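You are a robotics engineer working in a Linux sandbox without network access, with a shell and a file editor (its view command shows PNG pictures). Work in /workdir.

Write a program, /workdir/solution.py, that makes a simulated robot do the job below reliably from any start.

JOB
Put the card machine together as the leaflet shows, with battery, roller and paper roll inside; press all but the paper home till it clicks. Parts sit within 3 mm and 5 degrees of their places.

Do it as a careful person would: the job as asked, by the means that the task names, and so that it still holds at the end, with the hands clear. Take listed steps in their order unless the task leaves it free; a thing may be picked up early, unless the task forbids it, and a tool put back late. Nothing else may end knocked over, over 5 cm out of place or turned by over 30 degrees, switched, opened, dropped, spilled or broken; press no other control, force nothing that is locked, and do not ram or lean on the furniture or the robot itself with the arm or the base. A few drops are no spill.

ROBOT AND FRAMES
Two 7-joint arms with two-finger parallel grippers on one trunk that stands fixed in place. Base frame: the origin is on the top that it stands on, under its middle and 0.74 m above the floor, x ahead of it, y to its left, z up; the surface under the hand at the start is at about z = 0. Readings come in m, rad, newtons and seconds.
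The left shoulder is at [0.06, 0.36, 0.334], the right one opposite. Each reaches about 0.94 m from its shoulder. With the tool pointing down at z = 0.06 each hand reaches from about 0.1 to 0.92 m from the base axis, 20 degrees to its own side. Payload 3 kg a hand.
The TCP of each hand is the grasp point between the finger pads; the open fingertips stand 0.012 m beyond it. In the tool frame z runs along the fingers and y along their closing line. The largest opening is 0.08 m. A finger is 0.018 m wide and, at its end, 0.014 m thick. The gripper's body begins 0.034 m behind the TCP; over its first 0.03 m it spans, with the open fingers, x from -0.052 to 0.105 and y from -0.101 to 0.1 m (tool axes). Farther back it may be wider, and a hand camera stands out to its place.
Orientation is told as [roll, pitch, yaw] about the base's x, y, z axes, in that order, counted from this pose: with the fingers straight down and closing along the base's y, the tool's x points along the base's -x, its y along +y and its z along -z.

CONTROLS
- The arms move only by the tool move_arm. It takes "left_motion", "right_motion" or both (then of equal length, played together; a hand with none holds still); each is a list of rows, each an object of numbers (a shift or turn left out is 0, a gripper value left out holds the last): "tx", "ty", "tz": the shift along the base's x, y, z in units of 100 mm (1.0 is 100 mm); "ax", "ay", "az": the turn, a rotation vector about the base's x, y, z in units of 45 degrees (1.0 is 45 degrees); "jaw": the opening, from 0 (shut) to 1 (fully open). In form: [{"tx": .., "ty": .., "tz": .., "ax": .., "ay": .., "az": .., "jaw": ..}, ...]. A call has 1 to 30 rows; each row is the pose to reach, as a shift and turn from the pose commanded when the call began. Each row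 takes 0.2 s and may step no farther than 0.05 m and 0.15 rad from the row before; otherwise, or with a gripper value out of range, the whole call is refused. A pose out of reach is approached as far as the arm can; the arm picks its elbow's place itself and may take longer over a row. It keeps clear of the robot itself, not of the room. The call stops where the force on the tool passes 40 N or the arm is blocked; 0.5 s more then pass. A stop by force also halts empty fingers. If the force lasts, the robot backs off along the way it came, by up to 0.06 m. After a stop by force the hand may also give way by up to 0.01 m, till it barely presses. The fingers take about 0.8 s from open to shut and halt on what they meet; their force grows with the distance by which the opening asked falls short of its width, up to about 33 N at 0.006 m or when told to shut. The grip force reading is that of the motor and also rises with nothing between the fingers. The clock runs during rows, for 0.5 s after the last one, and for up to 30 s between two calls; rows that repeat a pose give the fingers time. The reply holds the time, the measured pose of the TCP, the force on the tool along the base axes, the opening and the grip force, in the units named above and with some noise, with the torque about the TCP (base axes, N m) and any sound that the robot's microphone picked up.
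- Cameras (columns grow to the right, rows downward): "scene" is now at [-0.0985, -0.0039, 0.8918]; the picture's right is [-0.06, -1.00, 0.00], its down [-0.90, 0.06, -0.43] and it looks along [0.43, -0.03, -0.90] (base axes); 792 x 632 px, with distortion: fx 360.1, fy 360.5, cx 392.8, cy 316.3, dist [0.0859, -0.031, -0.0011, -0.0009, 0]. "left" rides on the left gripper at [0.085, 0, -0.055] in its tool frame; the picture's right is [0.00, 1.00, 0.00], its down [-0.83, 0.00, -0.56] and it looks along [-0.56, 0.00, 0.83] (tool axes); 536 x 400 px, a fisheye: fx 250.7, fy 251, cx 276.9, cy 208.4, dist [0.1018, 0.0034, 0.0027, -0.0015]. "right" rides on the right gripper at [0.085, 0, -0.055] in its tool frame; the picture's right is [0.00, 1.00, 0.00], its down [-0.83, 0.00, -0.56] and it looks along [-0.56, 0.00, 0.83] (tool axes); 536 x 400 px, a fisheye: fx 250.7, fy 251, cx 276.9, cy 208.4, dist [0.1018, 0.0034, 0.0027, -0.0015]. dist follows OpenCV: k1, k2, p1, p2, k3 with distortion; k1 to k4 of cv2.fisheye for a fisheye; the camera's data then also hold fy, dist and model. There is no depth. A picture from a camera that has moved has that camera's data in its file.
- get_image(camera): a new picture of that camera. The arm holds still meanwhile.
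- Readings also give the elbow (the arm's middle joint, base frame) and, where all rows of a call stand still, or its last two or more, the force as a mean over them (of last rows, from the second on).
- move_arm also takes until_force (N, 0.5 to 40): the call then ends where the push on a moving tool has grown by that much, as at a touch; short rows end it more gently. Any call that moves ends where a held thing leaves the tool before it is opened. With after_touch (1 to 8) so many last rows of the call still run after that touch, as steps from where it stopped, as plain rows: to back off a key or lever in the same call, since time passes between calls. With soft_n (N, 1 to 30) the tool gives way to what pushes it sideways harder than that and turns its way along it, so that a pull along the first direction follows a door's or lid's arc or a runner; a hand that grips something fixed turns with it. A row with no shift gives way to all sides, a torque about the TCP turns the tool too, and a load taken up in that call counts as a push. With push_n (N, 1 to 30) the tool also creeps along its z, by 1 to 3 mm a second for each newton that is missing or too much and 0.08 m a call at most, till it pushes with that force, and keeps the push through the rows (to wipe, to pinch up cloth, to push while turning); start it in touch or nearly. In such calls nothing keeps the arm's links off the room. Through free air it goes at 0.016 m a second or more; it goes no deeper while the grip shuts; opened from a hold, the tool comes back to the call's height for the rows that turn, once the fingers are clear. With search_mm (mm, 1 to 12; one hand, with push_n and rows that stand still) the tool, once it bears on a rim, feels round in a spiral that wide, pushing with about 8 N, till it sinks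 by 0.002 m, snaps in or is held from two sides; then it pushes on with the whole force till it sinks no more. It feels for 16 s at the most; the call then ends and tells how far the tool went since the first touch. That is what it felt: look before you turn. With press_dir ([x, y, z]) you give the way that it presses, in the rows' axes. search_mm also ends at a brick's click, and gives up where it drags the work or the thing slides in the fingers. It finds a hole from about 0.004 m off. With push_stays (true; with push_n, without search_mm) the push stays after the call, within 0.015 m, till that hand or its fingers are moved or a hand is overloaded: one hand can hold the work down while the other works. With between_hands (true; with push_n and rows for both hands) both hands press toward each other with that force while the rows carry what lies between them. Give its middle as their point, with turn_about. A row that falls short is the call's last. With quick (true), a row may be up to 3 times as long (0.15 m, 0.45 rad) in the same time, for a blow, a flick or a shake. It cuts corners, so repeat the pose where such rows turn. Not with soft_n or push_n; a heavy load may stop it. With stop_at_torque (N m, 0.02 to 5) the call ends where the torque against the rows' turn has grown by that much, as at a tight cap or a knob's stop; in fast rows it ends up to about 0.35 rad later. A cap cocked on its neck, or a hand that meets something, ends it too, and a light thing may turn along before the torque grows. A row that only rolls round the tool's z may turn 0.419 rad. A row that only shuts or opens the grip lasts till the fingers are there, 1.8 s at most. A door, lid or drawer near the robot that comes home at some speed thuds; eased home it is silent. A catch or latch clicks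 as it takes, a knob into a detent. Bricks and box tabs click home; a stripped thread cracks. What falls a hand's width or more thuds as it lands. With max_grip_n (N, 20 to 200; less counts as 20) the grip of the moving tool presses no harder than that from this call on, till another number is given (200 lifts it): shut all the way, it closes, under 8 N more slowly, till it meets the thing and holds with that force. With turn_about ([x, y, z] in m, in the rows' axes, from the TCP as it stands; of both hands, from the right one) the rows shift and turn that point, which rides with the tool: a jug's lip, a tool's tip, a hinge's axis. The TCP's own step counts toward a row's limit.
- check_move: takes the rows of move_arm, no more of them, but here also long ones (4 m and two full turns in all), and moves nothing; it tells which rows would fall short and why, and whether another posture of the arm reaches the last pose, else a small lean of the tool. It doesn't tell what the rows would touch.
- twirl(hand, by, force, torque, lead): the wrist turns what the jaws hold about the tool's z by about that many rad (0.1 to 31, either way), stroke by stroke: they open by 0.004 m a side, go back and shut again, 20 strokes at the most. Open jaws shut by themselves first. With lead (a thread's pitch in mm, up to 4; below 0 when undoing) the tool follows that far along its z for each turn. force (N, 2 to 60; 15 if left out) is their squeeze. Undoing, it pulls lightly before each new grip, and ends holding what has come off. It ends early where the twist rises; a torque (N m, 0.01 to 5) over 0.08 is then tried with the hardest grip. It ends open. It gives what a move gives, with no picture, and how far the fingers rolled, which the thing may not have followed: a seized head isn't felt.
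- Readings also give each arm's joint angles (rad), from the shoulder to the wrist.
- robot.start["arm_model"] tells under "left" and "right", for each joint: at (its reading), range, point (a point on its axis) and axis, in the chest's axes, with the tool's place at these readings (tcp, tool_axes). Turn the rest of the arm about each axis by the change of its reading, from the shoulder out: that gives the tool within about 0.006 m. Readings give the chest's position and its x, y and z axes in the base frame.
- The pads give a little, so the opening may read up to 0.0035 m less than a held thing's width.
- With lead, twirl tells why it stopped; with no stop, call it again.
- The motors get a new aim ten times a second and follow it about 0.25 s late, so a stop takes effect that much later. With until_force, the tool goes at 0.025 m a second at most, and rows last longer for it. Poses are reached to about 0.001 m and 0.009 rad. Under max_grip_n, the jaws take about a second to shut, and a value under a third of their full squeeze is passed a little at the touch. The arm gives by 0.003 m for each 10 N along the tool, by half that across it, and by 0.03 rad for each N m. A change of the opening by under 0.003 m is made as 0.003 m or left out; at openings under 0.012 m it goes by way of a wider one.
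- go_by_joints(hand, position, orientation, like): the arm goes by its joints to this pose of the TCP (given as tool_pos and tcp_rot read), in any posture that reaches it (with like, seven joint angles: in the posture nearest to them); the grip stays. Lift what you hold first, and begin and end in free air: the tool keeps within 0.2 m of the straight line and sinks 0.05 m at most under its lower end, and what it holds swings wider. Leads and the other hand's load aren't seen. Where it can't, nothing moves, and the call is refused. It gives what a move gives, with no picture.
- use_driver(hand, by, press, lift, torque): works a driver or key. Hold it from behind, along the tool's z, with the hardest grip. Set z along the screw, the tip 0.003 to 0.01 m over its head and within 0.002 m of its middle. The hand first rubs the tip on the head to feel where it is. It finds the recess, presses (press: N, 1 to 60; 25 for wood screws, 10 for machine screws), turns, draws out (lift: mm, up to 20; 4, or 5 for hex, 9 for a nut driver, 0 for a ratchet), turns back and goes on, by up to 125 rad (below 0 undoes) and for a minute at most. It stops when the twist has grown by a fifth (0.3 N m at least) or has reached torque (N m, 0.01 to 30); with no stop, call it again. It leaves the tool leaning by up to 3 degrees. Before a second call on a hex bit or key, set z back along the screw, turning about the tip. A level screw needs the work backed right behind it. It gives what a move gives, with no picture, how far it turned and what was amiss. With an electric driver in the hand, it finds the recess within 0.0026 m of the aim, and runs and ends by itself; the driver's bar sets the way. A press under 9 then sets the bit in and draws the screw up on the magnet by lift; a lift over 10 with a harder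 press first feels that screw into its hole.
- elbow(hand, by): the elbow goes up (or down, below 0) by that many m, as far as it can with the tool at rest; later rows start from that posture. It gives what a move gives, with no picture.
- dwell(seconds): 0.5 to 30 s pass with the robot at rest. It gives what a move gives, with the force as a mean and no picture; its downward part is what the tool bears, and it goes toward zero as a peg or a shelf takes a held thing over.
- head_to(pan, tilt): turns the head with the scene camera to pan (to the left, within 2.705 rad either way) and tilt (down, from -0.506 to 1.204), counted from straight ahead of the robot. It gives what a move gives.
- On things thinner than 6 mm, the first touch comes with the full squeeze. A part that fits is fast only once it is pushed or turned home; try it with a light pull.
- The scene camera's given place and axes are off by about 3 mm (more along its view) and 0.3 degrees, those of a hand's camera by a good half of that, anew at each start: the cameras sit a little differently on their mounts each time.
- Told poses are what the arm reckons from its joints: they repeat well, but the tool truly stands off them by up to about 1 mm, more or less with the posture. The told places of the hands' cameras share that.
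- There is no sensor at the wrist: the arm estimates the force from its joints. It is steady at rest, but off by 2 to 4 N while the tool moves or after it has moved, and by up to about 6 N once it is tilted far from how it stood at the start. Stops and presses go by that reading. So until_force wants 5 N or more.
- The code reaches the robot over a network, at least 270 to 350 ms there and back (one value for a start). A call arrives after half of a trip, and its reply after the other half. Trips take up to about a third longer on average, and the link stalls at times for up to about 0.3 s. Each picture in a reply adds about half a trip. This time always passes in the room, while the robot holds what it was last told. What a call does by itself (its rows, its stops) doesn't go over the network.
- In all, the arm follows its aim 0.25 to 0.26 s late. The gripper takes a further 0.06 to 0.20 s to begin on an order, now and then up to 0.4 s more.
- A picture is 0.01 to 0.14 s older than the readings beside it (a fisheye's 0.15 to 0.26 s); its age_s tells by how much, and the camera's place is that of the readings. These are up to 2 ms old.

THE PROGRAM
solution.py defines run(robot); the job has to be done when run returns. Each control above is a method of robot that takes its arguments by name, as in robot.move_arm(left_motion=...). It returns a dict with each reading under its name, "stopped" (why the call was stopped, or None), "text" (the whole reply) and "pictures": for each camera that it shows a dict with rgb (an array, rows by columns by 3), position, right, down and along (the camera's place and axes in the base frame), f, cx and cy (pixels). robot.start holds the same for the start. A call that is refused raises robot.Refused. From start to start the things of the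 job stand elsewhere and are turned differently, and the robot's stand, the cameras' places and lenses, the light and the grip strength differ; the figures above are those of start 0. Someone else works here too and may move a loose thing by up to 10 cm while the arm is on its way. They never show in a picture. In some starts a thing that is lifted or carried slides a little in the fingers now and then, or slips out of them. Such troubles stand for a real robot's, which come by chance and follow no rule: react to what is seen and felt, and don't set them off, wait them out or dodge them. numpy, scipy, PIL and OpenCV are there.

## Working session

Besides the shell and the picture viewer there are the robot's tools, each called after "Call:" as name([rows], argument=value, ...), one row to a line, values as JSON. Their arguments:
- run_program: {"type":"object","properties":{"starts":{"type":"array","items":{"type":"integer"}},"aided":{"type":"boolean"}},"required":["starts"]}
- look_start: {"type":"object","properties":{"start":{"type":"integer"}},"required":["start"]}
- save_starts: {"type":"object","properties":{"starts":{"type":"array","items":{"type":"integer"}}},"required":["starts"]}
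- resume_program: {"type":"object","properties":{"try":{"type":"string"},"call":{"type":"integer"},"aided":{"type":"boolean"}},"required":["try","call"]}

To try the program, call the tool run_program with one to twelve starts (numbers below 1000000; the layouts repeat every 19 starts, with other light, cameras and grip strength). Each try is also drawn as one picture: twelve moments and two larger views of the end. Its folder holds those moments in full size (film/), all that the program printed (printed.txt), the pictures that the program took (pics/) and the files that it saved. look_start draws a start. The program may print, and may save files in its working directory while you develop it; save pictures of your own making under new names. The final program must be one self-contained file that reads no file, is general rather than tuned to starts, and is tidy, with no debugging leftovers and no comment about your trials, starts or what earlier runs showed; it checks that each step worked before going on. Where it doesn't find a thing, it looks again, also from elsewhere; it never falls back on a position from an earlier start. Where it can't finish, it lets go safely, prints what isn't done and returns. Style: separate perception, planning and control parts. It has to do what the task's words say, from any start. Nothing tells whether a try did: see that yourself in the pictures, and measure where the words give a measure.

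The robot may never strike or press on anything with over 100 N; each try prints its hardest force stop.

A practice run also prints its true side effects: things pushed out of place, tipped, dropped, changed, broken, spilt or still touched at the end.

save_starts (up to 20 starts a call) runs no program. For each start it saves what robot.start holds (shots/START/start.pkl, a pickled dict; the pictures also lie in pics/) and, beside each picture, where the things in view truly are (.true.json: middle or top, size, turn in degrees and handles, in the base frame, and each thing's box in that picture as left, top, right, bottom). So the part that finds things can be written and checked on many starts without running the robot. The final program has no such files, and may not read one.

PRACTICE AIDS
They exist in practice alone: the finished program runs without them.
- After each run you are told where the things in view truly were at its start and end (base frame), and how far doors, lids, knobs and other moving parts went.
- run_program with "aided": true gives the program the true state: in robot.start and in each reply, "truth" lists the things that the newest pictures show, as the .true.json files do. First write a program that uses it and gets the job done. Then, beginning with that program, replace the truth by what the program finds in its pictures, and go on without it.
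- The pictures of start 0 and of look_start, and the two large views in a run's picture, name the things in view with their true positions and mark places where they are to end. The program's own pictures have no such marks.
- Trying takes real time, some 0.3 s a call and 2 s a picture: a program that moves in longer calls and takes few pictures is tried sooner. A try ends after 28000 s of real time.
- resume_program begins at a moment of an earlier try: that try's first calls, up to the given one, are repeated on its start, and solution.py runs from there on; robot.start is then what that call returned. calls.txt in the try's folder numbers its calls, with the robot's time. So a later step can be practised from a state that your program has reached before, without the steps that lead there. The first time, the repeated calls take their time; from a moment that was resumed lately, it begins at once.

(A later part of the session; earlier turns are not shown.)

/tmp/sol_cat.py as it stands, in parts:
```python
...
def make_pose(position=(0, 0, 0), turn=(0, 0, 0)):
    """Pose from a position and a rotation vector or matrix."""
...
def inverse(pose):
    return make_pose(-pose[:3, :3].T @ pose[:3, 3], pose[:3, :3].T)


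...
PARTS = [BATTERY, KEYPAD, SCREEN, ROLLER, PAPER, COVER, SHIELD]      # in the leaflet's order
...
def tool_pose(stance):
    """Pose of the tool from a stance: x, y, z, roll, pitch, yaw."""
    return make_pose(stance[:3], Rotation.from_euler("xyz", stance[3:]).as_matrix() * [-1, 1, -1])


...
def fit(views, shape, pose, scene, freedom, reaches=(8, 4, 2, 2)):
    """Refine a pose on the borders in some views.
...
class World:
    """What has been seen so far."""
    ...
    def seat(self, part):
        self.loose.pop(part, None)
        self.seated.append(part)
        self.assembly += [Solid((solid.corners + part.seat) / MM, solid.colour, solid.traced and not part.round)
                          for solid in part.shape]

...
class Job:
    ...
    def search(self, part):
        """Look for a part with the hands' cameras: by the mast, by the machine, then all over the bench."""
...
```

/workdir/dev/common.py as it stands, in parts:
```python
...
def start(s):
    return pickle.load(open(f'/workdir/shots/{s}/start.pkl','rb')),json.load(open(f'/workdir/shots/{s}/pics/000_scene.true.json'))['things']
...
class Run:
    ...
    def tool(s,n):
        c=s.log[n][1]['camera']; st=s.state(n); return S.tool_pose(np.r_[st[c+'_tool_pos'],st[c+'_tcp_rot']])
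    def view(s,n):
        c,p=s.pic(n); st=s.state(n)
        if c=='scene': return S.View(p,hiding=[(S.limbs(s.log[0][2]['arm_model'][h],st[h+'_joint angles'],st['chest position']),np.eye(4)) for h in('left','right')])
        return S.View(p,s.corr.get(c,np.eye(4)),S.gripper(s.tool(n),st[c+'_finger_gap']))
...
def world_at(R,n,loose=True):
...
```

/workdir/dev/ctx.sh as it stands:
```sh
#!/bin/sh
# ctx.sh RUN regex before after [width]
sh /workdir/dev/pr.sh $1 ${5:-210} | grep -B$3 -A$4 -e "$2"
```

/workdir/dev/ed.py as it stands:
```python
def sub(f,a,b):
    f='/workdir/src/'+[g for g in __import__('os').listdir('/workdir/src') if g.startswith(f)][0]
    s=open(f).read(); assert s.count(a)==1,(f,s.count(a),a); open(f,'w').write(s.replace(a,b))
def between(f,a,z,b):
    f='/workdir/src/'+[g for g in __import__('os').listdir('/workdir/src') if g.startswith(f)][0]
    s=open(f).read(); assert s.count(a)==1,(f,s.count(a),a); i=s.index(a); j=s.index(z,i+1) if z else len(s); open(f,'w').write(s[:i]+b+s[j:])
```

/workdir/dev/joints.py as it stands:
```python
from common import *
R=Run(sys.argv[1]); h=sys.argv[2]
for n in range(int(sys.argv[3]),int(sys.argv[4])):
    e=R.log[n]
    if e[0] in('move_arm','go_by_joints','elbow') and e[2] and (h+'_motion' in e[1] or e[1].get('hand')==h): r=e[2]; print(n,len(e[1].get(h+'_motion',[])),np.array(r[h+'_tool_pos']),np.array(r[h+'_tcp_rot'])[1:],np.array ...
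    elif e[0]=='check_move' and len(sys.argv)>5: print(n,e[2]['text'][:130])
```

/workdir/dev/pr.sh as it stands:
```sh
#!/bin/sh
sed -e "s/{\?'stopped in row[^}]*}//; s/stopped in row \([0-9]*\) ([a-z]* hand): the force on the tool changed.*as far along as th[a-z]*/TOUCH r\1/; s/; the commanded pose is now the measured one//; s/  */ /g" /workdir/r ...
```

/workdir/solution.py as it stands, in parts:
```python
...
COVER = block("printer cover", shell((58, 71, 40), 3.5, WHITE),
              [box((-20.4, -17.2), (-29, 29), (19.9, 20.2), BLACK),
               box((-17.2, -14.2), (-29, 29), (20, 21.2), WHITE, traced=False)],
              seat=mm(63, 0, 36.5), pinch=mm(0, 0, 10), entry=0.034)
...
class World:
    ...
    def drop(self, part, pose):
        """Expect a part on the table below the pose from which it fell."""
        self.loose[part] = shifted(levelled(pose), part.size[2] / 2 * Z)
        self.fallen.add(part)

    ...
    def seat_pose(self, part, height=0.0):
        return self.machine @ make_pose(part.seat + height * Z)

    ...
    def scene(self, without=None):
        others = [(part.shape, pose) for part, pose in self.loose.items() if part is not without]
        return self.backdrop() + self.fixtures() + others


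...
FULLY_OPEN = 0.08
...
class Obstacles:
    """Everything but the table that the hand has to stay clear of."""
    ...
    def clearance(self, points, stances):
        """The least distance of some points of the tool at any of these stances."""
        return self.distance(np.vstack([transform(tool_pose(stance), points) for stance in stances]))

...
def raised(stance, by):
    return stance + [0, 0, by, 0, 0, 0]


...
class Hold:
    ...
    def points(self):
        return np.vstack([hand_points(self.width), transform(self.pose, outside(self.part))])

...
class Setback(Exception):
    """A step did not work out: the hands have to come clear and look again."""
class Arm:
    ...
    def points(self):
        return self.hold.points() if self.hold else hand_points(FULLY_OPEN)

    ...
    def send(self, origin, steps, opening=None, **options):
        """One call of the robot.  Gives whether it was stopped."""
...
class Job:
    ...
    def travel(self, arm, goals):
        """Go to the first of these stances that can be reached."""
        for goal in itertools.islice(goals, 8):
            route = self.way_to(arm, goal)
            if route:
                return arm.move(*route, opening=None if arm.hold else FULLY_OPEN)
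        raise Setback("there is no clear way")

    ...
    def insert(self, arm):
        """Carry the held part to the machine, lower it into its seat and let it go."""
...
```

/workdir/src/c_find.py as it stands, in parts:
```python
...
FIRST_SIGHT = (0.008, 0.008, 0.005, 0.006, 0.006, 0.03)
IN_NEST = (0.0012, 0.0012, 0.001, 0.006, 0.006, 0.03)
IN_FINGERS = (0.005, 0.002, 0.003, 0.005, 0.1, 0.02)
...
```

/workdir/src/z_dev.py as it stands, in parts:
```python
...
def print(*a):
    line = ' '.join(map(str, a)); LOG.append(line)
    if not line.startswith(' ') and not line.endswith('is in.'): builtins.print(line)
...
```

```bash
cd /workdir/dev && cat > t_prior.py <<'EOF'
from common import *
from sol import *
import re
out=[]
for d in sorted(glob.glob('/workdir/runs/012*')):
    R=Run(d.split('/')[-1]); L=open(d+'/dev.txt').read().split('\n'); done=0; used=set()
    for a,b in zip(L,L[1:]):
        if a.endswith('is in.'): done+=1
        m=re.search(r'#(\d+) hold \[(.*?)\]',a)
        if m and ' rel ' in b and done not in used:
            n=int(m.group(1)); h=np.array(m.group(2).split(),float); used.add(done)
            w0=world_at(R,n); w=World(machine=w0.machine)
            for p in PARTS[:done]: w.seat(p)
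            part=PARTS[done]; v=R.view(n)
            held=R.tool(n)@inverse(tool_pose(np.zeros(6)))@make_pose(h[:3]/1e3,Rotation.from_euler('xyz',h[3:],degrees=True).as_matrix())
            r=[]
            for f in (.005,.002,.0012):
                m=fit([v],w.assembly,w.machine,[(part.shape,held)],(f,f,min(f,.002),.006,.006,.03))
                r.append(((m.pose-w.machine)@make_pose(part.seat))[:2,3]*1e3)
            out.append(np.ravel(r))
O=np.array(out); k=np.argsort(-np.abs(O[:,:2]-O[:,4:]).max(1))[:8]; print(O[k]); print((O[:,2:4]-O[:,:2]).std(0),(O[:,4:]-O[:,:2]).std(0))
EOF
python t_prior.py
```

```text
[[ 3.38  0.16  0.04  0.15  0.05  0.14]
 [ 1.48  0.07  0.04  0.07  0.04  0.1 ]
 [ 1.32 -0.33  0.21 -0.31  0.03 -0.3 ]
 [ 1.34 -0.4   0.41 -0.39  0.2  -0.38]
 [ 1.16  0.54  1.03  0.51  0.31  0.47]
 [ 0.68 -0.09  0.24 -0.07  0.06 -0.05]
 [ 0.92 -0.37  0.75 -0.37  0.51 -0.36]
 [ 1.02  0.36  0.83  0.35  0.63  0.34]]
[0.42 0.01] [0.45 0.02]
```

```bash
cd /workdir/dev && cat > /tmp/e6.py <<'EOF'
import sys; sys.path.insert(0,'/workdir/dev')
from ed import *
sub('c','IN_NEST = (0.0012, 0.0012, 0.001,','IN_NEST = (0.002, 0.002, 0.002,')
EOF
python /tmp/e6.py; cat > ../src/y_drill.py <<'EOF'


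# ---- practice drill: let some parts fall on purpose to exercise the recovery (not part of the final program) ----
plain_insert = Job.insert
def drill_insert(job, arm):
    if not hasattr(job, 'drill'):
        job.rng = np.random.default_rng(int(abs(job.robot.start['left_tool_pos'][0] * 1e4)) + int(job.robot.start['pictures']['scene']['rgb'].sum() % 9973))
        job.drill = [PARTS[i] for i in job.rng.choice(7, 3, replace=False)]
    part, rng = arm.hold.part, job.rng
    if part not in job.drill: return plain_insert(job, arm)
    job.drill.remove(part)
    share = rng.choice([rng.uniform(0, 1), rng.uniform(.6, 1)])
    goal = arm.stance.copy(); goal[:2] += share * (job.world.seat_pose(part)[:2, 3] - goal[:2]); goal[2] = rng.uniform(.075, .1) + (part is COVER) * .02
    tilted = goal.copy(); tilted[4] = rng.choice([-1, 1]) * rng.uniform(0, .85); tilted[3] = rng.uniform(-.35, .35) * part.round; tilted[2] += .02
    ob = Obstacles(job.world.scene(part))
    job.travel(arm, [g for g in (tilted, goal, raised(goal, .03)) if ob.clearance(arm.points(), [g]) > .008])
    pose = arm.tool @ arm.hold.pose
    arm.hold = None
    step = np.r_[rng.normal(0, .008, 2), 0, 0, 0, 0]
    arm.send(arm.stance, [arm.stance + step, arm.stance + 2 * step], FULLY_OPEN)
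    job.world.drop(part, pose)
    raise Setback("DRILL")
Job.insert = drill_insert
EOF
cd ..; cat > build.sh <<'EOF'
#!/bin/sh
cd /workdir
if [ "$1" = final ]; then cat src/[a-e]_*.py > solution.py; elif [ "$1" = drill ]; then cat src/[a-e]_*.py src/y_drill.py src/z_dev.py > solution.py; else cat src/[a-e]_*.py src/z_dev.py > solution.py; fi
python -c "import solution" && wc -l solution.py; rm -rf __pycache__
EOF
./build.sh drill
```

```text
1705 solution.py
```

Call:
run_program(starts=[38,39,40,41,42,43,44,45,47,48,49,51], aided=true)

```text
start 38: the program ran to its end; ended at 3268 s after 3206 calls; force stops 3, the hardest at 46 N; side effects: none; picture: runs/013_start38/film.png
truly, at the start (base frame, m): thermal paper roll middle [0.2, -0.23, 0.015], turned 141.0 degrees; card machine battery middle [0.486, -0.025, 0.006], turned 48.0 degrees; card machine keypad middle [0.274, 0.236, 0.011], turned 24.0 degrees; card machine screen middle [0.463, 0.067, 0.01], turned -58.0 degrees; printer roller middle [0.379, 0.098, 0.004], turned -117.0 degrees; printer cover middle [0.303, -0.388, 0.02], turned 79.0 degrees; privacy shield middle [0.456, -0.149, 0.022], turned -89.0 degrees; leaflet middle [0.654, 0.031, 0.133], turned -93.0 degrees; card machine body middle [0.321, -0.05, 0.017], turned -90.0 degrees
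truly, at the end (base frame, m): thermal paper roll middle [0.2, -0.23, 0.015], turned 141.0 degrees; card machine keypad middle [0.266, -0.05, 0.027], turned -90.0 degrees; card machine screen middle [0.329, -0.05, 0.026], turned -90.0 degrees; printer roller middle [0.367, -0.05, 0.025], turned -90.0 degrees; printer cover middle [0.303, -0.388, 0.02], turned 79.0 degrees; privacy shield middle [0.456, -0.149, 0.022], turned -89.0 degrees
The battery: DRILL.
The screen: DRILL.
The screen: the arm fell short.
The screen: the arm fell short.
The screen: the arm fell short.
The paper roll: it does not stay in one place.
The paper roll: it does not stay in one place.
The paper roll: it does not stay in one place.
The paper roll: it does not stay in one place.
The paper roll: it does not stay in one place.
The paper roll: it does not stay in one place.
The paper roll: it does not stay in one place.
The paper roll: it does not stay in one place.
The paper roll: it does not stay in one place.
The paper roll: it does not stay in one place.
Not done: paper roll, printer cover, privacy shield.
cpu 592 calls 3206

start 39: the program ran to its end; ended at 1458 s after 529 calls; force stops 0; side effects: none; picture: runs/013_start39/film.png
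truly, at the start (base frame, m): thermal paper roll middle [0.376, 0.18, 0.015], turned -158.0 degrees; card machine battery middle [0.438, -0.089, 0.006], turned 121.0 degrees; card machine keypad middle [0.255, 0.184, 0.011], turned -162.0 degrees; card machine screen middle [0.483, 0.214, 0.01], turned 135.0 degrees; printer roller middle [0.473, 0.064, 0.004], turned 113.0 degrees; printer cover middle [0.448, -0.21, 0.02], turned 178.0 degrees; privacy shield middle [0.208, -0.167, 0.022], turned 86.0 degrees; leaflet middle [0.655, 0.083, 0.133], turned -93.0 degrees; card machine body middle [0.321, 0.05, 0.017], turned -90.0 degrees
truly, at the end (base frame, m): card machine keypad middle [0.265, 0.05, 0.027], turned -90.0 degrees; card machine screen middle [0.328, 0.05, 0.026], turned -90.0 degrees; printer cover middle [0.384, 0.05, 0.036], turned -90.0 degrees; privacy shield middle [0.269, 0.05, 0.038], turned -90.0 degrees
The keypad: DRILL.
The keypad: it is not where it was.
The screen: it slipped out of the fingers.
The screen: DRILL.
The roller: DRILL.
The card machine is together.
cpu 467 calls 529

start 40: the program ran to its end; ended at 1475 s after 960 calls; force stops 0; side effects: none; picture: runs/013_start40/film.png
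truly, at the start (base frame, m): thermal paper roll middle [0.462, 0.023, 0.015], turned 136.0 degrees; card machine battery middle [0.248, 0.262, 0.006], turned 53.0 degrees; card machine keypad middle [0.286, 0.445, 0.011], turned -140.0 degrees; card machine screen middle [0.371, 0.275, 0.01], turned 44.0 degrees; printer roller middle [0.466, -0.082, 0.004], turned -152.0 degrees; printer cover middle [0.411, -0.206, 0.02], turned -93.0 degrees; privacy shield middle [0.269, -0.181, 0.022], turned -172.0 degrees; leaflet middle [0.653, 0.061, 0.133], turned -90.0 degrees; card machine body middle [0.321, 0.1, 0.017], turned -90.0 degrees
truly, at the end (base frame, m): thermal paper roll middle [0.462, 0.023, 0.015], turned 136.0 degrees; card machine battery middle [0.266, 0.1, 0.026], turned -90.0 degrees; card machine keypad middle [0.286, 0.445, 0.011], turned -140.0 degrees; card machine screen middle [0.371, 0.275, 0.01], turned 44.0 degrees; printer roller middle [0.466, -0.082, 0.004], turned -152.0 degrees; printer cover middle [0.411, -0.206, 0.02], turned -93.0 degrees; privacy shield middle [0.269, -0.181, 0.022], turned -172.0 degrees
The battery: DRILL.
The battery: the fingers did not close on it squarely.
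The keypad: it does not stay in one place.
The keypad: it does not stay in one place.
The keypad: it does not stay in one place.
The keypad: it does not stay in one place.
The keypad: it does not stay in one place.
The keypad: it does not stay in one place.
The keypad: it does not stay in one place.
The keypad: it does not stay in one place.
The keypad: it does not stay in one place.
The keypad: it does not stay in one place.
Not done: keypad, screen, roller, paper roll, printer cover, privacy shield.
cpu 413 calls 960

start 41: the program ran to its end; ended at 1310 s after 500 calls; force stops 0; side effects: none; picture: runs/013_start41/film.png
truly, at the start (base frame, m): thermal paper roll middle [0.249, -0.123, 0.017], turned -15.0 degrees; card machine battery middle [0.16, -0.111, 0.006], turned 12.0 degrees; card machine keypad middle [0.179, 0.246, 0.011], turned 8.0 degrees; card machine screen middle [0.442, 0.108, 0.01], turned -39.0 degrees; printer roller middle [0.323, 0.079, 0.004], turned -156.0 degrees; printer cover middle [0.482, -0.242, 0.02], turned -142.0 degrees; privacy shield middle [0.28, -0.38, 0.022], turned 96.0 degrees; leaflet middle [0.655, -0.069, 0.133], turned -86.0 degrees; card machine body middle [0.321, -0.05, 0.017], turned -90.0 degrees
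truly, at the end (base frame, m): card machine keypad middle [0.265, -0.051, 0.027], turned -90.0 degrees; card machine screen middle [0.328, -0.05, 0.026], turned -90.0 degrees; printer cover middle [0.384, -0.05, 0.036], turned -90.0 degrees; privacy shield middle [0.269, -0.051, 0.038], turned -90.0 degrees
The battery: DRILL.
The battery: the fingers did not close on it squarely.
The battery: the fingers met something on their way down.
The screen: DRILL.
The paper roll: DRILL.
The card machine is together.
cpu 440 calls 500

start 42: the program ran to its end; ended at 759 s after 295 calls; force stops 0; side effects: none; picture: runs/013_start42/film.png
truly, at the start (base frame, m): thermal paper roll middle [0.213, -0.272, 0.015], turned 24.0 degrees; card machine battery middle [0.387, 0.294, 0.006], turned 143.0 degrees; card machine keypad middle [0.09, 0.208, 0.011], turned 25.0 degrees; card machine screen middle [0.244, 0.183, 0.01], turned 179.0 degrees; printer roller middle [0.138, 0.082, 0.004], turned 62.0 degrees; printer cover middle [0.477, 0.087, 0.02], turned -29.0 degrees; privacy shield middle [0.472, -0.064, 0.022], turned -64.0 degrees; leaflet middle [0.657, 0.093, 0.133], turned -87.0 degrees; card machine body middle [0.321, 0.05, 0.017], turned -90.0 degrees
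truly, at the end (base frame, m): thermal paper roll middle [0.213, -0.272, 0.015], turned 24.0 degrees; card machine battery middle [0.265, 0.05, 0.026], turned -90.0 degrees; card machine keypad middle [0.265, 0.05, 0.027], turned -90.0 degrees; card machine screen middle [0.328, 0.05, 0.026], turned -90.0 degrees; printer roller middle [0.325, 0.043, 0.041], turned 64.0 degrees; printer cover middle [0.477, 0.087, 0.02], turned -29.0 degrees; privacy shield middle [0.472, -0.064, 0.022], turned -64.0 degrees
The battery: it slipped out of the fingers.
The battery: DRILL.
The roller: DRILL.
The roller: no hand can get at it.
The roller: no hand can get at it.
The roller: no hand can get at it.
The roller: no hand can get at it.
The roller: no hand can get at it.
The roller: no hand can get at it.
The roller: no hand can get at it.
The roller: no hand can get at it.
The roller: no hand can get at it.
Not done: roller, paper roll, printer cover, privacy shield.
cpu 227 calls 295

start 43: the program ran to its end; ended at 1338 s after 493 calls; force stops 0; side effects: none; picture: runs/013_start43/film.png
truly, at the start (base frame, m): thermal paper roll middle [0.418, -0.045, 0.015], turned -146.0 degrees; card machine battery middle [0.1, 0.103, 0.006], turned -45.0 degrees; card machine keypad middle [0.185, 0.259, 0.011], turned -46.0 degrees; card machine screen middle [0.306, 0.281, 0.01], turned 135.0 degrees; printer roller middle [0.444, 0.117, 0.004], turned -15.0 degrees; printer cover middle [0.312, -0.252, 0.02], turned 159.0 degrees; privacy shield middle [0.138, -0.082, 0.022], turned 73.0 degrees; leaflet middle [0.614, -0.026, 0.133], turned -92.0 degrees
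truly, at the end (base frame, m): card machine keypad middle [0.215, 0.05, 0.027], turned -90.0 degrees; card machine screen middle [0.278, 0.05, 0.026], turned -90.0 degrees; printer cover middle [0.334, 0.05, 0.036], turned -90.0 degrees; privacy shield middle [0.219, 0.05, 0.038], turned -90.0 degrees
The battery: DRILL.
The roller: it is not where it was.
The paper roll: DRILL.
The privacy shield: DRILL.
The privacy shield: the arm fell short.
The card machine is together.
cpu 437 calls 493

start 44: the program ran to its end; ended at 1192 s after 376 calls; force stops 0; side effects: none; picture: runs/013_start44/film.png
truly, at the start (base frame, m): thermal paper roll middle [0.181, -0.062, 0.015], turned -80.0 degrees; card machine battery middle [0.497, 0.028, 0.006], turned -74.0 degrees; card machine keypad middle [0.402, 0.269, 0.011], turned -123.0 degrees; card machine screen middle [0.145, 0.173, 0.01], turned -7.0 degrees; printer roller middle [0.497, -0.075, 0.004], turned -114.0 degrees; printer cover middle [0.385, -0.218, 0.02], turned 31.0 degrees; privacy shield middle [0.188, -0.218, 0.022], turned -106.0 degrees; leaflet middle [0.649, -0.073, 0.133], turned -90.0 degrees; card machine body middle [0.321, 0.05, 0.017], turned -90.0 degrees
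truly, at the end (base frame, m): thermal paper roll middle [0.181, -0.062, 0.015], turned -80.0 degrees; card machine battery middle [0.266, 0.051, 0.026], turned -90.0 degrees; card machine keypad middle [0.299, 0.221, 0.03], turned 3.0 degrees; card machine screen middle [0.145, 0.173, 0.01], turned -7.0 degrees; printer roller middle [0.497, -0.075, 0.004], turned -114.0 degrees; printer cover middle [0.385, -0.218, 0.02], turned 31.0 degrees; privacy shield middle [0.188, -0.218, 0.022], turned -106.0 degrees
The battery: DRILL.
The battery: it slipped out of the fingers.
The keypad: DRILL.
The keypad: it is not where it was.
The keypad: it slipped out of the fingers.
Not done: keypad, screen, roller, paper roll, printer cover, privacy shield.
cpu 485 calls 376

start 45: the program ran to its end; ended at 974 s after 392 calls; force stops 0; side effects: none; picture: runs/013_start45/film.png
truly, at the start (base frame, m): thermal paper roll middle [0.351, 0.186, 0.015], turned -63.0 degrees; card machine battery middle [0.163, 0.192, 0.006], turned 134.0 degrees; card machine keypad middle [0.265, 0.266, 0.011], turned 97.0 degrees; card machine screen middle [0.499, 0.208, 0.01], turned 17.0 degrees; printer roller middle [0.262, 0.134, 0.008], turned -86.0 degrees; printer cover middle [0.156, -0.06, 0.02], turned 100.0 degrees; privacy shield middle [0.138, -0.184, 0.022], turned -49.0 degrees; leaflet middle [0.663, -0.05, 0.133], turned -89.0 degrees; card machine body middle [0.321, 0.05, 0.017], turned -90.0 degrees
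truly, at the end (base frame, m): card machine keypad middle [0.266, 0.05, 0.027], turned -90.0 degrees; card machine screen middle [0.329, 0.05, 0.026], turned -90.0 degrees; printer cover middle [0.385, 0.05, 0.036], turned -90.0 degrees; privacy shield middle [0.27, 0.05, 0.038], turned -91.0 degrees
The keypad: it slipped out of the fingers.
The roller: the fingers did not close on it squarely.
The roller: DRILL.
The paper roll: DRILL.
The printer cover: DRILL.
The card machine is together.
cpu 254 calls 392

start 47: the program ran to its end; ended at 952 s after 367 calls; force stops 0; side effects: none; picture: runs/013_start47/film.png
truly, at the start (base frame, m): thermal paper roll middle [0.163, -0.102, 0.015], turned -66.0 degrees; card machine battery middle [0.499, 0.193, 0.006], turned -165.0 degrees; card machine keypad middle [0.323, 0.231, 0.011], turned -177.0 degrees; card machine screen middle [0.401, 0.064, 0.01], turned 167.0 degrees; printer roller middle [0.273, 0.073, 0.004], turned -158.0 degrees; printer cover middle [0.464, -0.173, 0.02], turned -81.0 degrees; privacy shield middle [0.316, -0.311, 0.022], turned -165.0 degrees; leaflet middle [0.646, -0.091, 0.133], turned -92.0 degrees; card machine body middle [0.321, -0.05, 0.017], turned -90.0 degrees
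truly, at the end (base frame, m): card machine keypad middle [0.265, -0.05, 0.027], turned -90.0 degrees; card machine screen middle [0.328, -0.05, 0.026], turned -90.0 degrees; printer cover middle [0.384, -0.05, 0.036], turned -90.0 degrees; privacy shield middle [0.269, -0.05, 0.038], turned -90.0 degrees
The battery: DRILL.
The roller: DRILL.
The privacy shield: DRILL.
The card machine is together.
cpu 261 calls 367

start 48: the program ran to its end; ended at 836 s after 329 calls; force stops 0; side effects: none; picture: runs/013_start48/film.png
truly, at the start (base frame, m): thermal paper roll middle [0.138, -0.23, 0.015], turned 25.0 degrees; card machine battery middle [0.288, 0.049, 0.006], turned -90.0 degrees; card machine keypad middle [0.477, -0.04, 0.011], turned -37.0 degrees; card machine screen middle [0.386, 0.112, 0.01], turned -150.0 degrees; printer roller middle [0.211, -0.22, 0.004], turned 43.0 degrees; printer cover middle [0.467, -0.233, 0.02], turned -82.0 degrees; privacy shield middle [0.456, -0.364, 0.022], turned -39.0 degrees; leaflet middle [0.649, -0.233, 0.133], turned -90.0 degrees; card machine body middle [0.321, -0.1, 0.017], turned -90.0 degrees
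truly, at the end (base frame, m): thermal paper roll middle [0.394, -0.1, 0.035], turned 90.0 degrees; card machine keypad middle [0.265, -0.1, 0.027], turned -90.0 degrees; card machine screen middle [0.328, -0.1, 0.026], turned -90.0 degrees; printer roller middle [0.367, -0.1, 0.025], turned -90.0 degrees; printer cover middle [0.384, -0.1, 0.036], turned -90.0 degrees; privacy shield middle [0.269, -0.1, 0.038], turned -90.0 degrees
The battery: DRILL.
The screen: the fingers did not close on it squarely.
The screen: DRILL.
The roller: DRILL.
The paper roll: there is no clear way.
The card machine is together.
cpu 219 calls 329

start 49: the program ran to its end; ended at 1381 s after 517 calls; force stops 0; side effects: none; picture: runs/013_start49/film.png
truly, at the start (base frame, m): thermal paper roll middle [0.183, -0.256, 0.015], turned -14.0 degrees; card machine battery middle [0.087, -0.019, 0.006], turned 149.0 degrees; card machine keypad middle [0.089, 0.214, 0.011], turned -63.0 degrees; card machine screen middle [0.367, 0.134, 0.01], turned -20.0 degrees; printer roller middle [0.109, 0.023, 0.004], turned -173.0 degrees; printer cover middle [0.373, -0.289, 0.02], turned 48.0 degrees; privacy shield middle [0.416, -0.143, 0.022], turned 19.0 degrees; leaflet middle [0.581, 0.057, 0.133], turned -90.0 degrees
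truly, at the end (base frame, m): card machine keypad middle [0.216, 0.0, 0.027], turned -90.0 degrees; card machine screen middle [0.279, 0.0, 0.026], turned -90.0 degrees; printer cover middle [0.335, 0.0, 0.036], turned -90.0 degrees; privacy shield middle [0.22, 0.0, 0.038], turned -90.0 degrees
The battery: no hand can get at it.
The screen: DRILL.
The roller: DRILL.
The privacy shield: DRILL.
The card machine is together.
cpu 442 calls 517

start 51: the program ran to its end; ended at 1197 s after 443 calls; force stops 0; side effects: none; picture: runs/013_start51/film.png
truly, at the start (base frame, m): thermal paper roll middle [0.299, 0.256, 0.015], turned -122.0 degrees; card machine battery middle [0.13, 0.123, 0.006], turned 110.0 degrees; card machine keypad middle [0.49, 0.08, 0.011], turned -55.0 degrees; card machine screen middle [0.207, 0.229, 0.01], turned -80.0 degrees; printer roller middle [0.313, -0.184, 0.004], turned 78.0 degrees; printer cover middle [0.131, -0.189, 0.02], turned -158.0 degrees; privacy shield middle [0.54, -0.177, 0.022], turned -50.0 degrees; leaflet middle [0.666, 0.115, 0.133], turned -92.0 degrees; card machine body middle [0.321, 0.05, 0.017], turned -90.0 degrees
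truly, at the end (base frame, m): card machine keypad middle [0.265, 0.05, 0.027], turned -90.0 degrees; card machine screen middle [0.328, 0.05, 0.026], turned -90.0 degrees; printer cover middle [0.384, 0.05, 0.036], turned -90.0 degrees; privacy shield middle [0.269, 0.05, 0.038], turned -90.0 degrees
The battery: DRILL.
The battery: the arm fell short.
The keypad: DRILL.
The roller: the fingers did not close on it squarely.
The printer cover: DRILL.
The printer cover: the arm fell short.
The printer cover: the arm fell short.
The card machine is together.
cpu 383 calls 443
```

```bash
cd /workdir/dev && ls ../src && wc -l ../solution.py; echo 38; sh pr.sh 013_start38 200 | grep -m1 -A40 'roller is in' | grep -v ' rel ' | head -42; echo 40; sh pr.sh 013_start40 200 | grep -m1 -A22 'battery is in' | grep -v ' rel '
```

```text
a_shapes.py
b_view.py
c_find.py
d_plan.py
e_job.py
y_drill.py
z_dev.py
1705 ../solution.py
38
The roller is in.
 #971 found cov:0.79@302,-388,167 pri:0.80@454,-149,1 pap:0.76@200,-229,47
 #972 check left hand would fall short: row 1, 2, 3, 4, 5, 6, 7, 8, 9, 10, 11, 12, 13, 14, 22, 24 (row 1: joint 5, 6 at its end (1 is at the shoulder); short by 0.037 m and 0.314 rad; another posture 
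 #973 check left hand would fall short: row 1, 2, 3, 4, 5, 6, 7, 8, 9, 10, 11, 12, 13, 22, 23, 24, 25 (row 1: joint 5, 6 at its end (1 is at the shoulder); short by 0.035 m and 0.314 rad; another post
 #974 check left hand would fall short: row 1, 2, 3, 4, 5, 6, 7, 8, 9, 10, 11, 12, 13, 14, 23, 24, 25 (row 1: joint 5, 6 at its end (1 is at the shoulder); short by 0.033 m and 0.314 rad; another post
 #975 check left hand would fall short: row 1, 2, 3, 4, 5, 6, 7, 8, 9, 10, 11, 12, 13, 14, 22, 23, 24 (row 1: joint 5, 6 at its end (1 is at the shoulder); short by 0.037 m and 0.314 rad; another post
 #976 check left hand would fall short: row 1, 2, 3, 4, 5, 6, 7, 8, 9, 10, 11, 12, 13, 23, 24, 25 (row 1: joint 5, 6 at its end (1 is at the shoulder); short by 0.035 m and 0.314 rad; another posture 
 #977 check left hand would fall short: row 1, 2, 3, 4, 5, 6, 7, 8, 9, 10, 11, 12, 13, 14, 23, 24, 25 (row 1: joint 5, 6 at its end (1 is at the shoulder); short by 0.033 m and 0.314 rad; another post
 #978 t1251.0 left {} [0.3268, -0.0643, 0.5586] [0.611, -1.044, -2.208] F [0.6, 2.3, -1.9] gap 0.0688 None {'left hand out of reach, approached as far as the arm can': 'row 1 (row 1: joint 5, 6 at its
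 #980 check left hand would fall short: row 1, 2, 3, 4, 5, 6, 7, 8, 9, 10, 11, 12, 13, 14, 15 (row 1: joint 5, 6 at its end (1 is at the shoulder); short by 0.043 m and 0.314 rad; another posture of t
 #981 check left hand would fall short: row 1, 2, 3, 4, 5, 6, 7, 8, 9, 10, 11, 12, 13, 14, 15, 16 (row 1: joint 5, 6 at its end (1 is at the shoulder); short by 0.015 m and 0.279 rad; another posture 
 #982 check left hand would fall short: row 1, 2, 3, 4, 5, 6, 7, 8, 9, 10, 11, 12, 13, 14, 15, 16 (row 1: joint 5, 6 at its end (1 is at the shoulder); short by 0.043 m and 0.314 rad; another posture 
 #983 t1254.5 left {} [0.3258, -0.0565, 0.5609] [0.621, -1.052, -2.215] F [0.9, 1.4, -1.5] gap 0.0688 None {'left hand out of reach, approached as far as the arm can': 'row 1 (row 1: joint 5, 6 at its
 #984 check left hand would fall short: row 1, 2, 3, 4, 5, 6, 7, 8, 9, 10, 11, 12, 13, 14, 15 (row 1: joint 5, 6 at its end (1 is at the shoulder); short by 0.043 m and 0.314 rad; another posture of t
 #985 check left hand would fall short: row 1, 2, 3, 4, 5, 6, 7, 8, 9, 10, 11, 12, 13, 14, 15, 16 (row 1: joint 5, 6 at its end (1 is at the shoulder); short by 0.017 m and 0.279 rad; another posture 
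 #986 check left hand would fall short: row 1, 2, 3, 4, 5, 6, 7, 8, 9, 10, 11, 12, 13, 14, 15, 16 (row 1: joint 5, 6 at its end (1 is at the shoulder); short by 0.043 m and 0.314 rad; another posture 
 #987 t1256.5 left {} [0.3115, -0.0317, 0.5621] [0.623, -1.052, -2.208] F [-0.9, 2.4, -1.3] gap 0.0688 None {'left hand out of reach, approached as far as the arm can': 'row 1 (row 1: joint 5, 6 at it
 #988 t1257.5 left {} [0.3103, -0.0291, 0.5631] [0.63, -1.059, -2.215] F [-0.6, 1.8, -0.8] gap 0.0688 None {'left hand out of reach, approached as far as the arm can': 'row 1 (row 1: joint 5, 6 at its
 #989 check left hand would fall short: row 1, 2, 3, 4, 5, 6, 7, 8, 9, 10, 11, 12, 13, 14, 15 (row 1: joint 5, 6 at its end (1 is at the shoulder); short by 0.041 m and 0.314 rad; another posture of t
 #990 check left hand would fall short: row 1, 2, 3, 4, 5, 6, 7, 8, 9, 10, 11, 12, 13, 14, 15, 16 (row 1: joint 5, 6 at its end (1 is at the shoulder); short by 0.016 m and 0.279 rad; another posture 
 #991 check left hand would fall short: row 1, 2, 3, 4, 5, 6, 7, 8, 9, 10, 11, 12, 13, 14, 15, 16 (row 1: joint 5, 6 at its end (1 is at the shoulder); short by 0.04 m and 0.314 rad; another posture o
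 #993 check left hand would fall short: row 1, 2, 3, 4, 5, 6, 7, 8, 9, 10, 11, 12, 13, 14, 15 (row 1: joint 5, 6 at its end (1 is at the shoulder); short by 0.042 m and 0.314 rad; another posture of t
 #994 check left hand would fall short: row 1, 2, 3, 4, 5, 6, 7, 8, 9, 10, 11, 12, 13, 14, 15, 16 (row 1: joint 5, 6 at its end (1 is at the shoulder); short by 0.016 m and 0.279 rad; another posture 
 #995 check left hand would fall short: row 1, 2, 3, 4, 5, 6, 7, 8, 9, 10, 11, 12, 13, 14, 15, 16 (row 1: joint 5, 6 at its end (1 is at the shoulder); short by 0.042 m and 0.314 rad; another posture 
 #996 grasp paper roll right [ 199.55 -229.15 20. 0. 44.69 47.36] open 0.075 cost 3.8 legs 3 ([0.2, -0.23, 0.015], -129.0, 0)
 #998 found cov:0.95@304,-389,169 pap:0.92@200,-230,51
 #1003 check left hand would fall short: row 1, 2, 3, 4, 5, 6, 7, 8, 9, 10, 11, 12, 13, 14, 22, 24 (row 1: joint 5, 6 at its end (1 is at the shoulder); short by 0.035 m and 0.314 rad; another posture
 #1004 check left hand would fall short: row 1, 2, 3, 4, 5, 6, 7, 8, 9, 10, 11, 12, 13, 14 (row 1: joint 5, 6 at its end (1 is at the shoulder); short by 0.034 m and 0.314 rad; another posture of the 
 #1005 check left hand would fall short: row 1, 2, 3, 4, 5, 6, 7, 8, 9, 10, 11, 12, 13, 14, 23, 24, 25 (row 1: joint 5, 6 at its end (1 is at the shoulder); short by 0.032 m and 0.314 rad; another pos
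 #1006 check left hand would fall short: row 1, 2, 3, 4, 5, 6, 7, 8, 9, 10, 11, 12, 13, 14, 22, 23, 24 (row 1: joint 5, 6 at its end (1 is at the shoulder); short by 0.036 m and 0.314 rad; another pos
 #1007 check left hand would fall short: row 1, 2, 3, 4, 5, 6, 7, 8, 9, 10, 11, 12, 13, 14, 23, 24, 25 (row 1: joint 5, 6 at its end (1 is at the shoulder); short by 0.034 m and 0.314 rad; another pos
 #1008 check left hand would fall short: row 1, 2, 3, 4, 5, 6, 7, 8, 9, 10, 11, 12, 13, 14, 23, 24, 25 (row 1: joint 5, 6 at its end (1 is at the shoulder); short by 0.032 m and 0.314 rad; another pos
 #1009 t1282.5 left {} [0.3237, -0.0464, 0.5648] [0.63, -1.059, -2.215] F [1.7, 1.3, -2.4] gap 0.0688 None {'left hand out of reach, approached as far as the arm can': 'row 1 (row 1: joint 5, 6 at its
 #1011 check left hand would fall short: row 1, 2, 3, 4, 5, 6, 7, 8, 9, 10, 11, 12, 13, 14, 15 (row 1: joint 5, 6 at its end (1 is at the shoulder); short by 0.041 m and 0.314 rad; another posture of 
 #1012 check left hand would fall short: row 1, 2, 3, 4, 5, 6, 7, 8, 9, 10, 11, 12, 13, 14, 15, 16 (row 1: joint 5, 6 at its end (1 is at the shoulder); short by 0.015 m and 0.279 rad; another posture
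 #1013 check left hand would fall short: row 1, 2, 3, 4, 5, 6, 7, 8, 9, 10, 11, 12, 13, 14, 15, 16 (row 1: joint 5, 6 at its end (1 is at the shoulder); short by 0.041 m and 0.314 rad; another posture
 #1015 check left hand would fall short: row 1, 2, 3, 4, 5, 6, 7, 8, 9, 10, 11, 12, 13, 14, 15 (row 1: joint 5, 6 at its end (1 is at the shoulder); short by 0.044 m and 0.314 rad; another posture of 
 #1016 check left hand would fall short: row 1, 2, 3, 4, 5, 6, 7, 8, 9, 10, 11, 12, 13, 14, 15, 16 (row 1: joint 5, 6 at its end (1 is at the shoulder); short by 0.018 m and 0.279 rad; another posture
 #1017 check left hand would fall short: row 1, 2, 3, 4, 5, 6, 7, 8, 9, 10, 11, 12, 13, 14, 15, 16 (row 1: joint 5, 6 at its end (1 is at the shoulder); short by 0.043 m and 0.314 rad; another posture
 #1018 t1288.4 left {} [0.3204, -0.048, 0.5724] [0.642, -1.067, -2.224] F [2.0, 1.1, -2.9] gap 0.0688 None {'left hand out of reach, approached as far as the arm can': 'row 1 (row 1: joint 5, 6 at its
 #1019 t1289.4 left {} [0.3212, -0.0378, 0.5728] [0.651, -1.073, -2.224] F [1.3, 2.0, -0.6] gap 0.0688 None {'left hand out of reach, approached as far as the arm can': 'row 1 (row 1: joint 5, 6 at it
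40
The battery is in.
 #102 found cov:0.67@409,-205,-3 scr:0.53@372,275,134 pri:0.59@269,-181,-83 pap:0.85@462,23,45 rol:0.30@464,-82,120
 #103 check right hand would fall short: row 18 (row 18: the arm is stretched; short by 0.038 m and 0.0 rad; another posture of the arm reaches the last pose)
 #104 check right hand would fall short: row 26 (row 26: the arm is stretched; short by 0.038 m and 0.0 rad; another posture of the arm reaches the last pose)
 #105 check right hand would fall short: row 19 (row 19: the arm is stretched; short by 0.038 m and 0.0 rad; another posture of the arm reaches the last pose)
 #106 check right hand would fall short: row 18 (row 18: the arm is stretched; short by 0.017 m and 0.0 rad; another posture of the arm reaches the last pose)
 #107 check right hand would fall short: row 26 (row 26: the arm is stretched; short by 0.017 m and 0.0 rad; another posture of the arm reaches the last pose)
 #108 check right hand would fall short: row 19 (row 19: the arm is stretched; short by 0.018 m and 0.0 rad; another posture of the arm reaches the last pose)
 #109 grasp keypad left [286.56 445.55 18.14 0. 33.23 39.84] open 0.080 cost 7.6 legs 3 ([0.286, 0.445, 0.011], -50.0, 0)
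 #111 found key:0.95@286,445,-50 scr:0.95@371,274,134
 #116 check right hand would fall short: row 18 (row 18: the arm is stretched; short by 0.035 m and 0.0 rad; another posture of the arm reaches the last pose)
 #117 check right hand would fall short: row 26 (row 26: the arm is stretched; short by 0.035 m and 0.0 rad; another posture of the arm reaches the last pose)
 #118 check right hand would fall short: row 19 (row 19: the arm is stretched; short by 0.035 m and 0.0 rad; another posture of the arm reaches the last pose)
 #119 check right hand would fall short: row 18 (row 18: the arm is stretched; short by 0.016 m and 0.0 rad; another posture of the arm reaches the last pose)
 #120 check right hand would fall short: row 26 (row 26: the arm is stretched; short by 0.017 m and 0.0 rad; another posture of the arm reaches the last pose)
 #121 check right hand would fall short: row 19 (row 19: the arm is stretched; short by 0.014 m and 0.0 rad; another posture of the arm reaches the last pose)
 #122 grasp keypad left [286.15 444.88 18.14 0. 33.23 39.96] open 0.080 cost 7.6 legs 3 ([0.286, 0.445, 0.011], -50.0, 0)
 #124 found key:0.94@286,445,-50 scr:0.93@371,274,134
 #129 check right hand would fall short: row 18 (row 18: the arm is stretched; short by 0.036 m and 0.0 rad; another posture of the arm reaches the last pose)
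 #130 check right hand would fall short: row 26 (row 26: the arm is stretched; short by 0.034 m and 0.0 rad; another posture of the arm reaches the last pose)
 #131 check right hand would fall short: row 19 (row 19: the arm is stretched; short by 0.034 m and 0.0 rad; another posture of the arm reaches the last pose)
 #132 check right hand would fall short: row 18 (row 18: the arm is stretched; short by 0.016 m and 0.0 rad; another posture of the arm reaches the last pose)
 #133 check right hand would fall short: row 26 (row 26: the arm is stretched; short by 0.017 m and 0.0 rad; another posture of the arm reaches the last pose)
```

```bash
cd /workdir/dev && sh pr.sh 013_start38 250 | grep -m1 -A22 'screen: DRILL' | grep -v -e ' rel ' | sed -e 's/ hand out of reach, approached as far as the arm can//; s/row [0-9, ]*(/(/' | cut -c1-215; grep -n -m1 -B3 'fell short' ../runs/013_start38/dev.txt | cut -c1-20
```

```text
The screen: DRILL.
 #131 found cov:0.84@302,-388,167 pri:0.79@454,-149,1 pap:0.78@200,-229,47
 #132 grasp screen left [411.94 15.24 20.6 0. 0. 31.9 ] open 0.070 cost 9.7 legs 3 ([0.337, 0.069, 0.015], -91.0, 171)
 #134 found pri:1.00@456,-150,1
 #137 tumbled [ 336.6 69.3 15.1 -170.9 -0.9 -91.4] tilt 171 0.84 147 ([0.337, 0.069, 0.015], -91.0, 171)
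 #138 grasp screen left [335.64 69.42 21.15 -1.13 35.54 -2.1 ] open 0.070 cost 27.3 legs 3 ([0.337, 0.069, 0.015], -91.0, 171)
 #140 found scr:1.00@337,69,-92 pri:1.00@457,-150,1 rol:0.89@377,99,152
 #143 tumbled [ 336.9 69. 15.1 -169.3 -0.4 -91.5] tilt 169 0.93 232 ([0.337, 0.069, 0.015], -91.0, 171)
 #144 grasp screen left [335.8 69.08 21.09 -0.44 33.95 -1.79] open 0.070 cost 27.2 legs 3 ([0.337, 0.069, 0.015], -91.0, 171)
 #149 hold [ 4.44 0.55 -4.43 -135.31 -0.04 -90.06] 0.91
 #156 t427.3 left {} [0.325, 0.1734, 0.0982] [0.005, -0.794, -2.025] F [0.1, 0.9, -0.3] gap 0.06 None {'left': '(row 1: joint 5, 6 at its end (1 is at the shoulder); short by 0.011 m and 0.0 r
 #157 t429.1 left {} [0.3239, 0.1753, 0.1] [0.005, -0.794, -2.025] F [0.8, 0.7, -0.7] gap 0.06 None {'left': '(row 1: joint 5, 6 at its end (1 is at the shoulder); short by 0.007 m and 0.0 rad
 #158 check left hand would fall short: (row 4: joint 5, 6 at its end (1 is at the shoulder); short by 0.039 m and 0.192 rad; another posture of the arm reaches the last pose)
 #159 check left hand would fall short: (row 1: joint 5, 6 at its end (1 is at the shoulder); short by 0.022 m and 0.0 rad; another posture of the arm reaches the last pose)
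 #160 check left hand would fall short: (row 1: joint 5, 6 at its end (1 is at the shoulder); short by 0.022 m and 0.0 rad; another posture of the arm reaches the last pose)
 #162 check left hand would fall short: (row 4: joint 5, 6 at its end (1 is at the shoulder); short by 0.04 m and 0.192 rad; another posture of the arm reaches the last pose)
 #163 check left hand would fall short: (row 5: joint 6, 7 at its end (1 is at the shoulder); short by 0.015 m and 0.157 rad; another posture of the arm reaches the last pose)
 #164 check left hand would fall short: (row 3: joint 5, 6 at its end (1 is at the shoulder); short by 0.005 m and 0.035 rad; another posture of the arm reaches the last pose)
 #166 check left hand would fall short: (row 4: joint 5, 6 at its end (1 is at the shoulder); short by 0.047 m and 0.209 rad; another posture of the arm reaches the last pose)
 #167 check left hand would fall short: (row 5: joint 6, 7 at its end (1 is at the shoulder); short by 0.013 m and 0.175 rad; another posture of the arm reaches the last pose)
 #168 check left hand would fall short: (row 3: joint 5, 6 at its end (1 is at the shoulder); short by 0.007 m and 0.052 rad; another posture of the arm reaches the last pose)
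 #170 check left hand would fall short: (row 4: joint 5, 6 at its end (1 is at the shoulder); short by 0.049 m and 0.209 rad; another posture of the arm reaches the last pose)
 #171 check left hand would fall short: (row 5: joint 6, 7 at its end (1 is at the shoulder); short by 0.011 m and 0.192 rad; another posture of the arm reaches the last pose)
85-  #192 check left
86-  #193 grasp scre
87-  #195 t462.8 rig
88:The screen: the a
```

```bash
cd /workdir/dev && python - <<'EOF'
from common import *
st,_=start(0); m=st['arm_model']['left']; print(np.array(m['range']).T); print(np.array(m['point'])*1e3, np.array(m['axis']), m['at'], m['tcp'])
EOF
python joints.py 013_start38 left 138 158; for r in 013_start43 013_start51; do echo $r; sh ctx.sh $r 'fell short' 3 0 330 | sed -e 's/ hand out of reach, approached as far as the arm can//; s/row [0-9, ]*(/(/; s/(1 is at the shoulder)//' | cut -c1-230; done
```

```text
[[-2.86 -1.73 -2.86  0.1  -2.86 -0.58 -3.65]
 [ 2.86  1.73  2.86  3.04  2.86  3.12  2.08]]
[[ 60.  360.    0. ]
 [ 60.  360.    0. ]
 [ 47.9 361.4 315.8]
 [128.9 346.1 319. ]
 [502.1 275.6 218.7]
 [502.1 275.6 218.7]
 [588.5 259.6 111.6]] [[ 0.    0.   -1.  ]
 [ 0.12  0.99  0.  ]
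 [ 0.04 -0.   -1.  ]
 [ 0.19  0.98  0.  ]
 [-0.88  0.16  0.45]
 [ 0.19  0.98  0.  ]
 [ 0.   -0.    1.  ]] [0.11781, -0.0384, 0.06946, 2.07904, 0.0, 1.102, 0.18047] [0.5884, 0.2598, 0.0116]
139 12 [0.38 0.07 0.08] [ 0.62 -0.04] [-0.12  0.51  0.72  2.26  0.02  1.    0.58] [0.27 0.33 0.58]
142 4 [0.43 0.07 0.08] [ 0.62 -0.04] [-0.09  0.59  0.67  2.1  -0.03  1.09  0.57] [0.29 0.33 0.56]
145 4 [0.38 0.07 0.08] [ 0.59 -0.04] [-0.1   0.49  0.71  2.27  0.01  0.99  0.58] [0.27 0.33 0.58]
146 21 [0.34 0.07 0.02] [ 0.6  -0.03] [-0.04  0.61  0.66  2.36 -0.04  0.79  0.64] [0.3  0.32 0.56]
147 1 [0.34 0.07 0.02] [ 0.6  -0.03] [-0.04  0.61  0.66  2.36 -0.04  0.79  0.64] [0.3  0.32 0.56]
148 4 [0.36 0.07 0.06] [ 0.6  -0.03] [-0.09  0.53  0.7   2.32 -0.01  0.91  0.61] [0.28 0.33 0.57]
151 22 [0.31 0.11 0.07] [-0.54 -1.65] [ 0.27  0.4  -0.02  2.77 -1.36 -0.55 -0.06] [0.25 0.31 0.59]
152 7 [0.3  0.13 0.08] [-0.79 -2.03] [-0.32  0.7   0.44  2.44 -2.23 -0.57  0.28] [0.32 0.41 0.53]
153 10 [0.3  0.13 0.05] [-0.79 -2.03] [-0.32  0.81  0.42  2.41 -2.22 -0.53  0.22] [0.34 0.42 0.5 ]
154 1 [0.3  0.13 0.05] [-0.79 -2.03] [-0.32  0.81  0.42  2.41 -2.22 -0.53  0.22] [0.34 0.42 0.5 ]
155 4 [0.33 0.17 0.1 ] [-0.79 -2.03] [-0.72  0.81  0.81  2.34 -2.85 -0.57  0.87] [0.3  0.49 0.51]
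156 3 [0.33 0.17 0.1 ] [-0.79 -2.02] [-0.72  0.81  0.81  2.34 -2.85 -0.57  0.87] [0.3  0.49 0.51]
157 3 [0.32 0.18 0.1 ] [-0.79 -2.02] [-0.73  0.8   0.82  2.35 -2.85 -0.58  0.86] [0.3  0.49 0.51]
013_start43
 #451 hold [ 18.53 0.63 -18.46 -0.04 -45.14 -179.95] 1.0
 #456 t1239.8 right {} [0.3411, 0.2484, 0.0882] [-0.002, -0.784, -2.7] F [-1.8, -3.8, -1.2] gap 0.0753 None {'right': '(row 2: the arm is stretched; short by 0.016 m and 0.0 rad)'}
 #457 t1240.8 right {} [0.3424, 0.248, 0.0904] [-0.002, -0.784, -2.7] F [-2.6, -2.4, -2.6] gap 0.0753 None {'right': '(row 1: the arm is stretched; short by 0.016 m and 0.0 rad)'}
The privacy shield: the arm fell short.
013_start51
 #87 hold [ 10.5 0.15 -9.2 -45.31 0.16 -90.16] 0.98
 #93 t267.0 right {} [0.4014, 0.2001, 0.0798] [-0.004, -0.793, -2.676] F [1.4, 0.8, 0.7] gap 0.058 None {'right': '(row 2: the arm is stretched; short by 0.029 m and 0.0 rad)'}
 #94 t268.4 right {} [0.4027, 0.2004, 0.0819] [0.002, -0.786, -2.679] F [1.9, 0.4, 0.0] gap 0.058 None {'right': '(row 1: the arm is stretched; short by 0.027 m and 0.0 rad)'}
The battery: the arm fell short.
--
 #327 grasp printer cover left [ 306.04 -141.79 44.51 0.26 -29.41 -93.12] open 0.068 cost 27.1 legs 3 ([0.306, -0.138, 0.029], 177.0, 164)
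 #332 hold [-11.19 -0.08 -11.01 135.31 -0.12 -89.88] 0.99
 #337 t924.4 left {} [0.2994, -0.237, 0.037] [-0.003, 0.785, -1.631] F [1.8, -0.2, 3.5] gap 0.066 None {'left': '(row 1: the arm is stretched; short by 0.036 m and 0.0 rad)'}
The printer cover: the arm fell short.
--
 #371 grasp printer cover left [ 299.66 -220.04 66.98 0.58 -44.88 -93.2 ] open 0.076 cost 7.9 legs 3 ([0.3, -0.22, 0.036], -3.0, 90)
 #376 hold [-22.18 0.22 -22.2 -45.31 0.32 89.72] 0.79
 #381 t1033.4 left {} [0.3479, -0.2399, 0.0408] [-0.002, 0.786, -0.421] F [1.2, -1.6, 0.2] gap 0.066 None {'left': '(row 1: the arm is stretched; short by 0.009 m and 0.0 rad)'}
The printer cover: the arm fell short.
```

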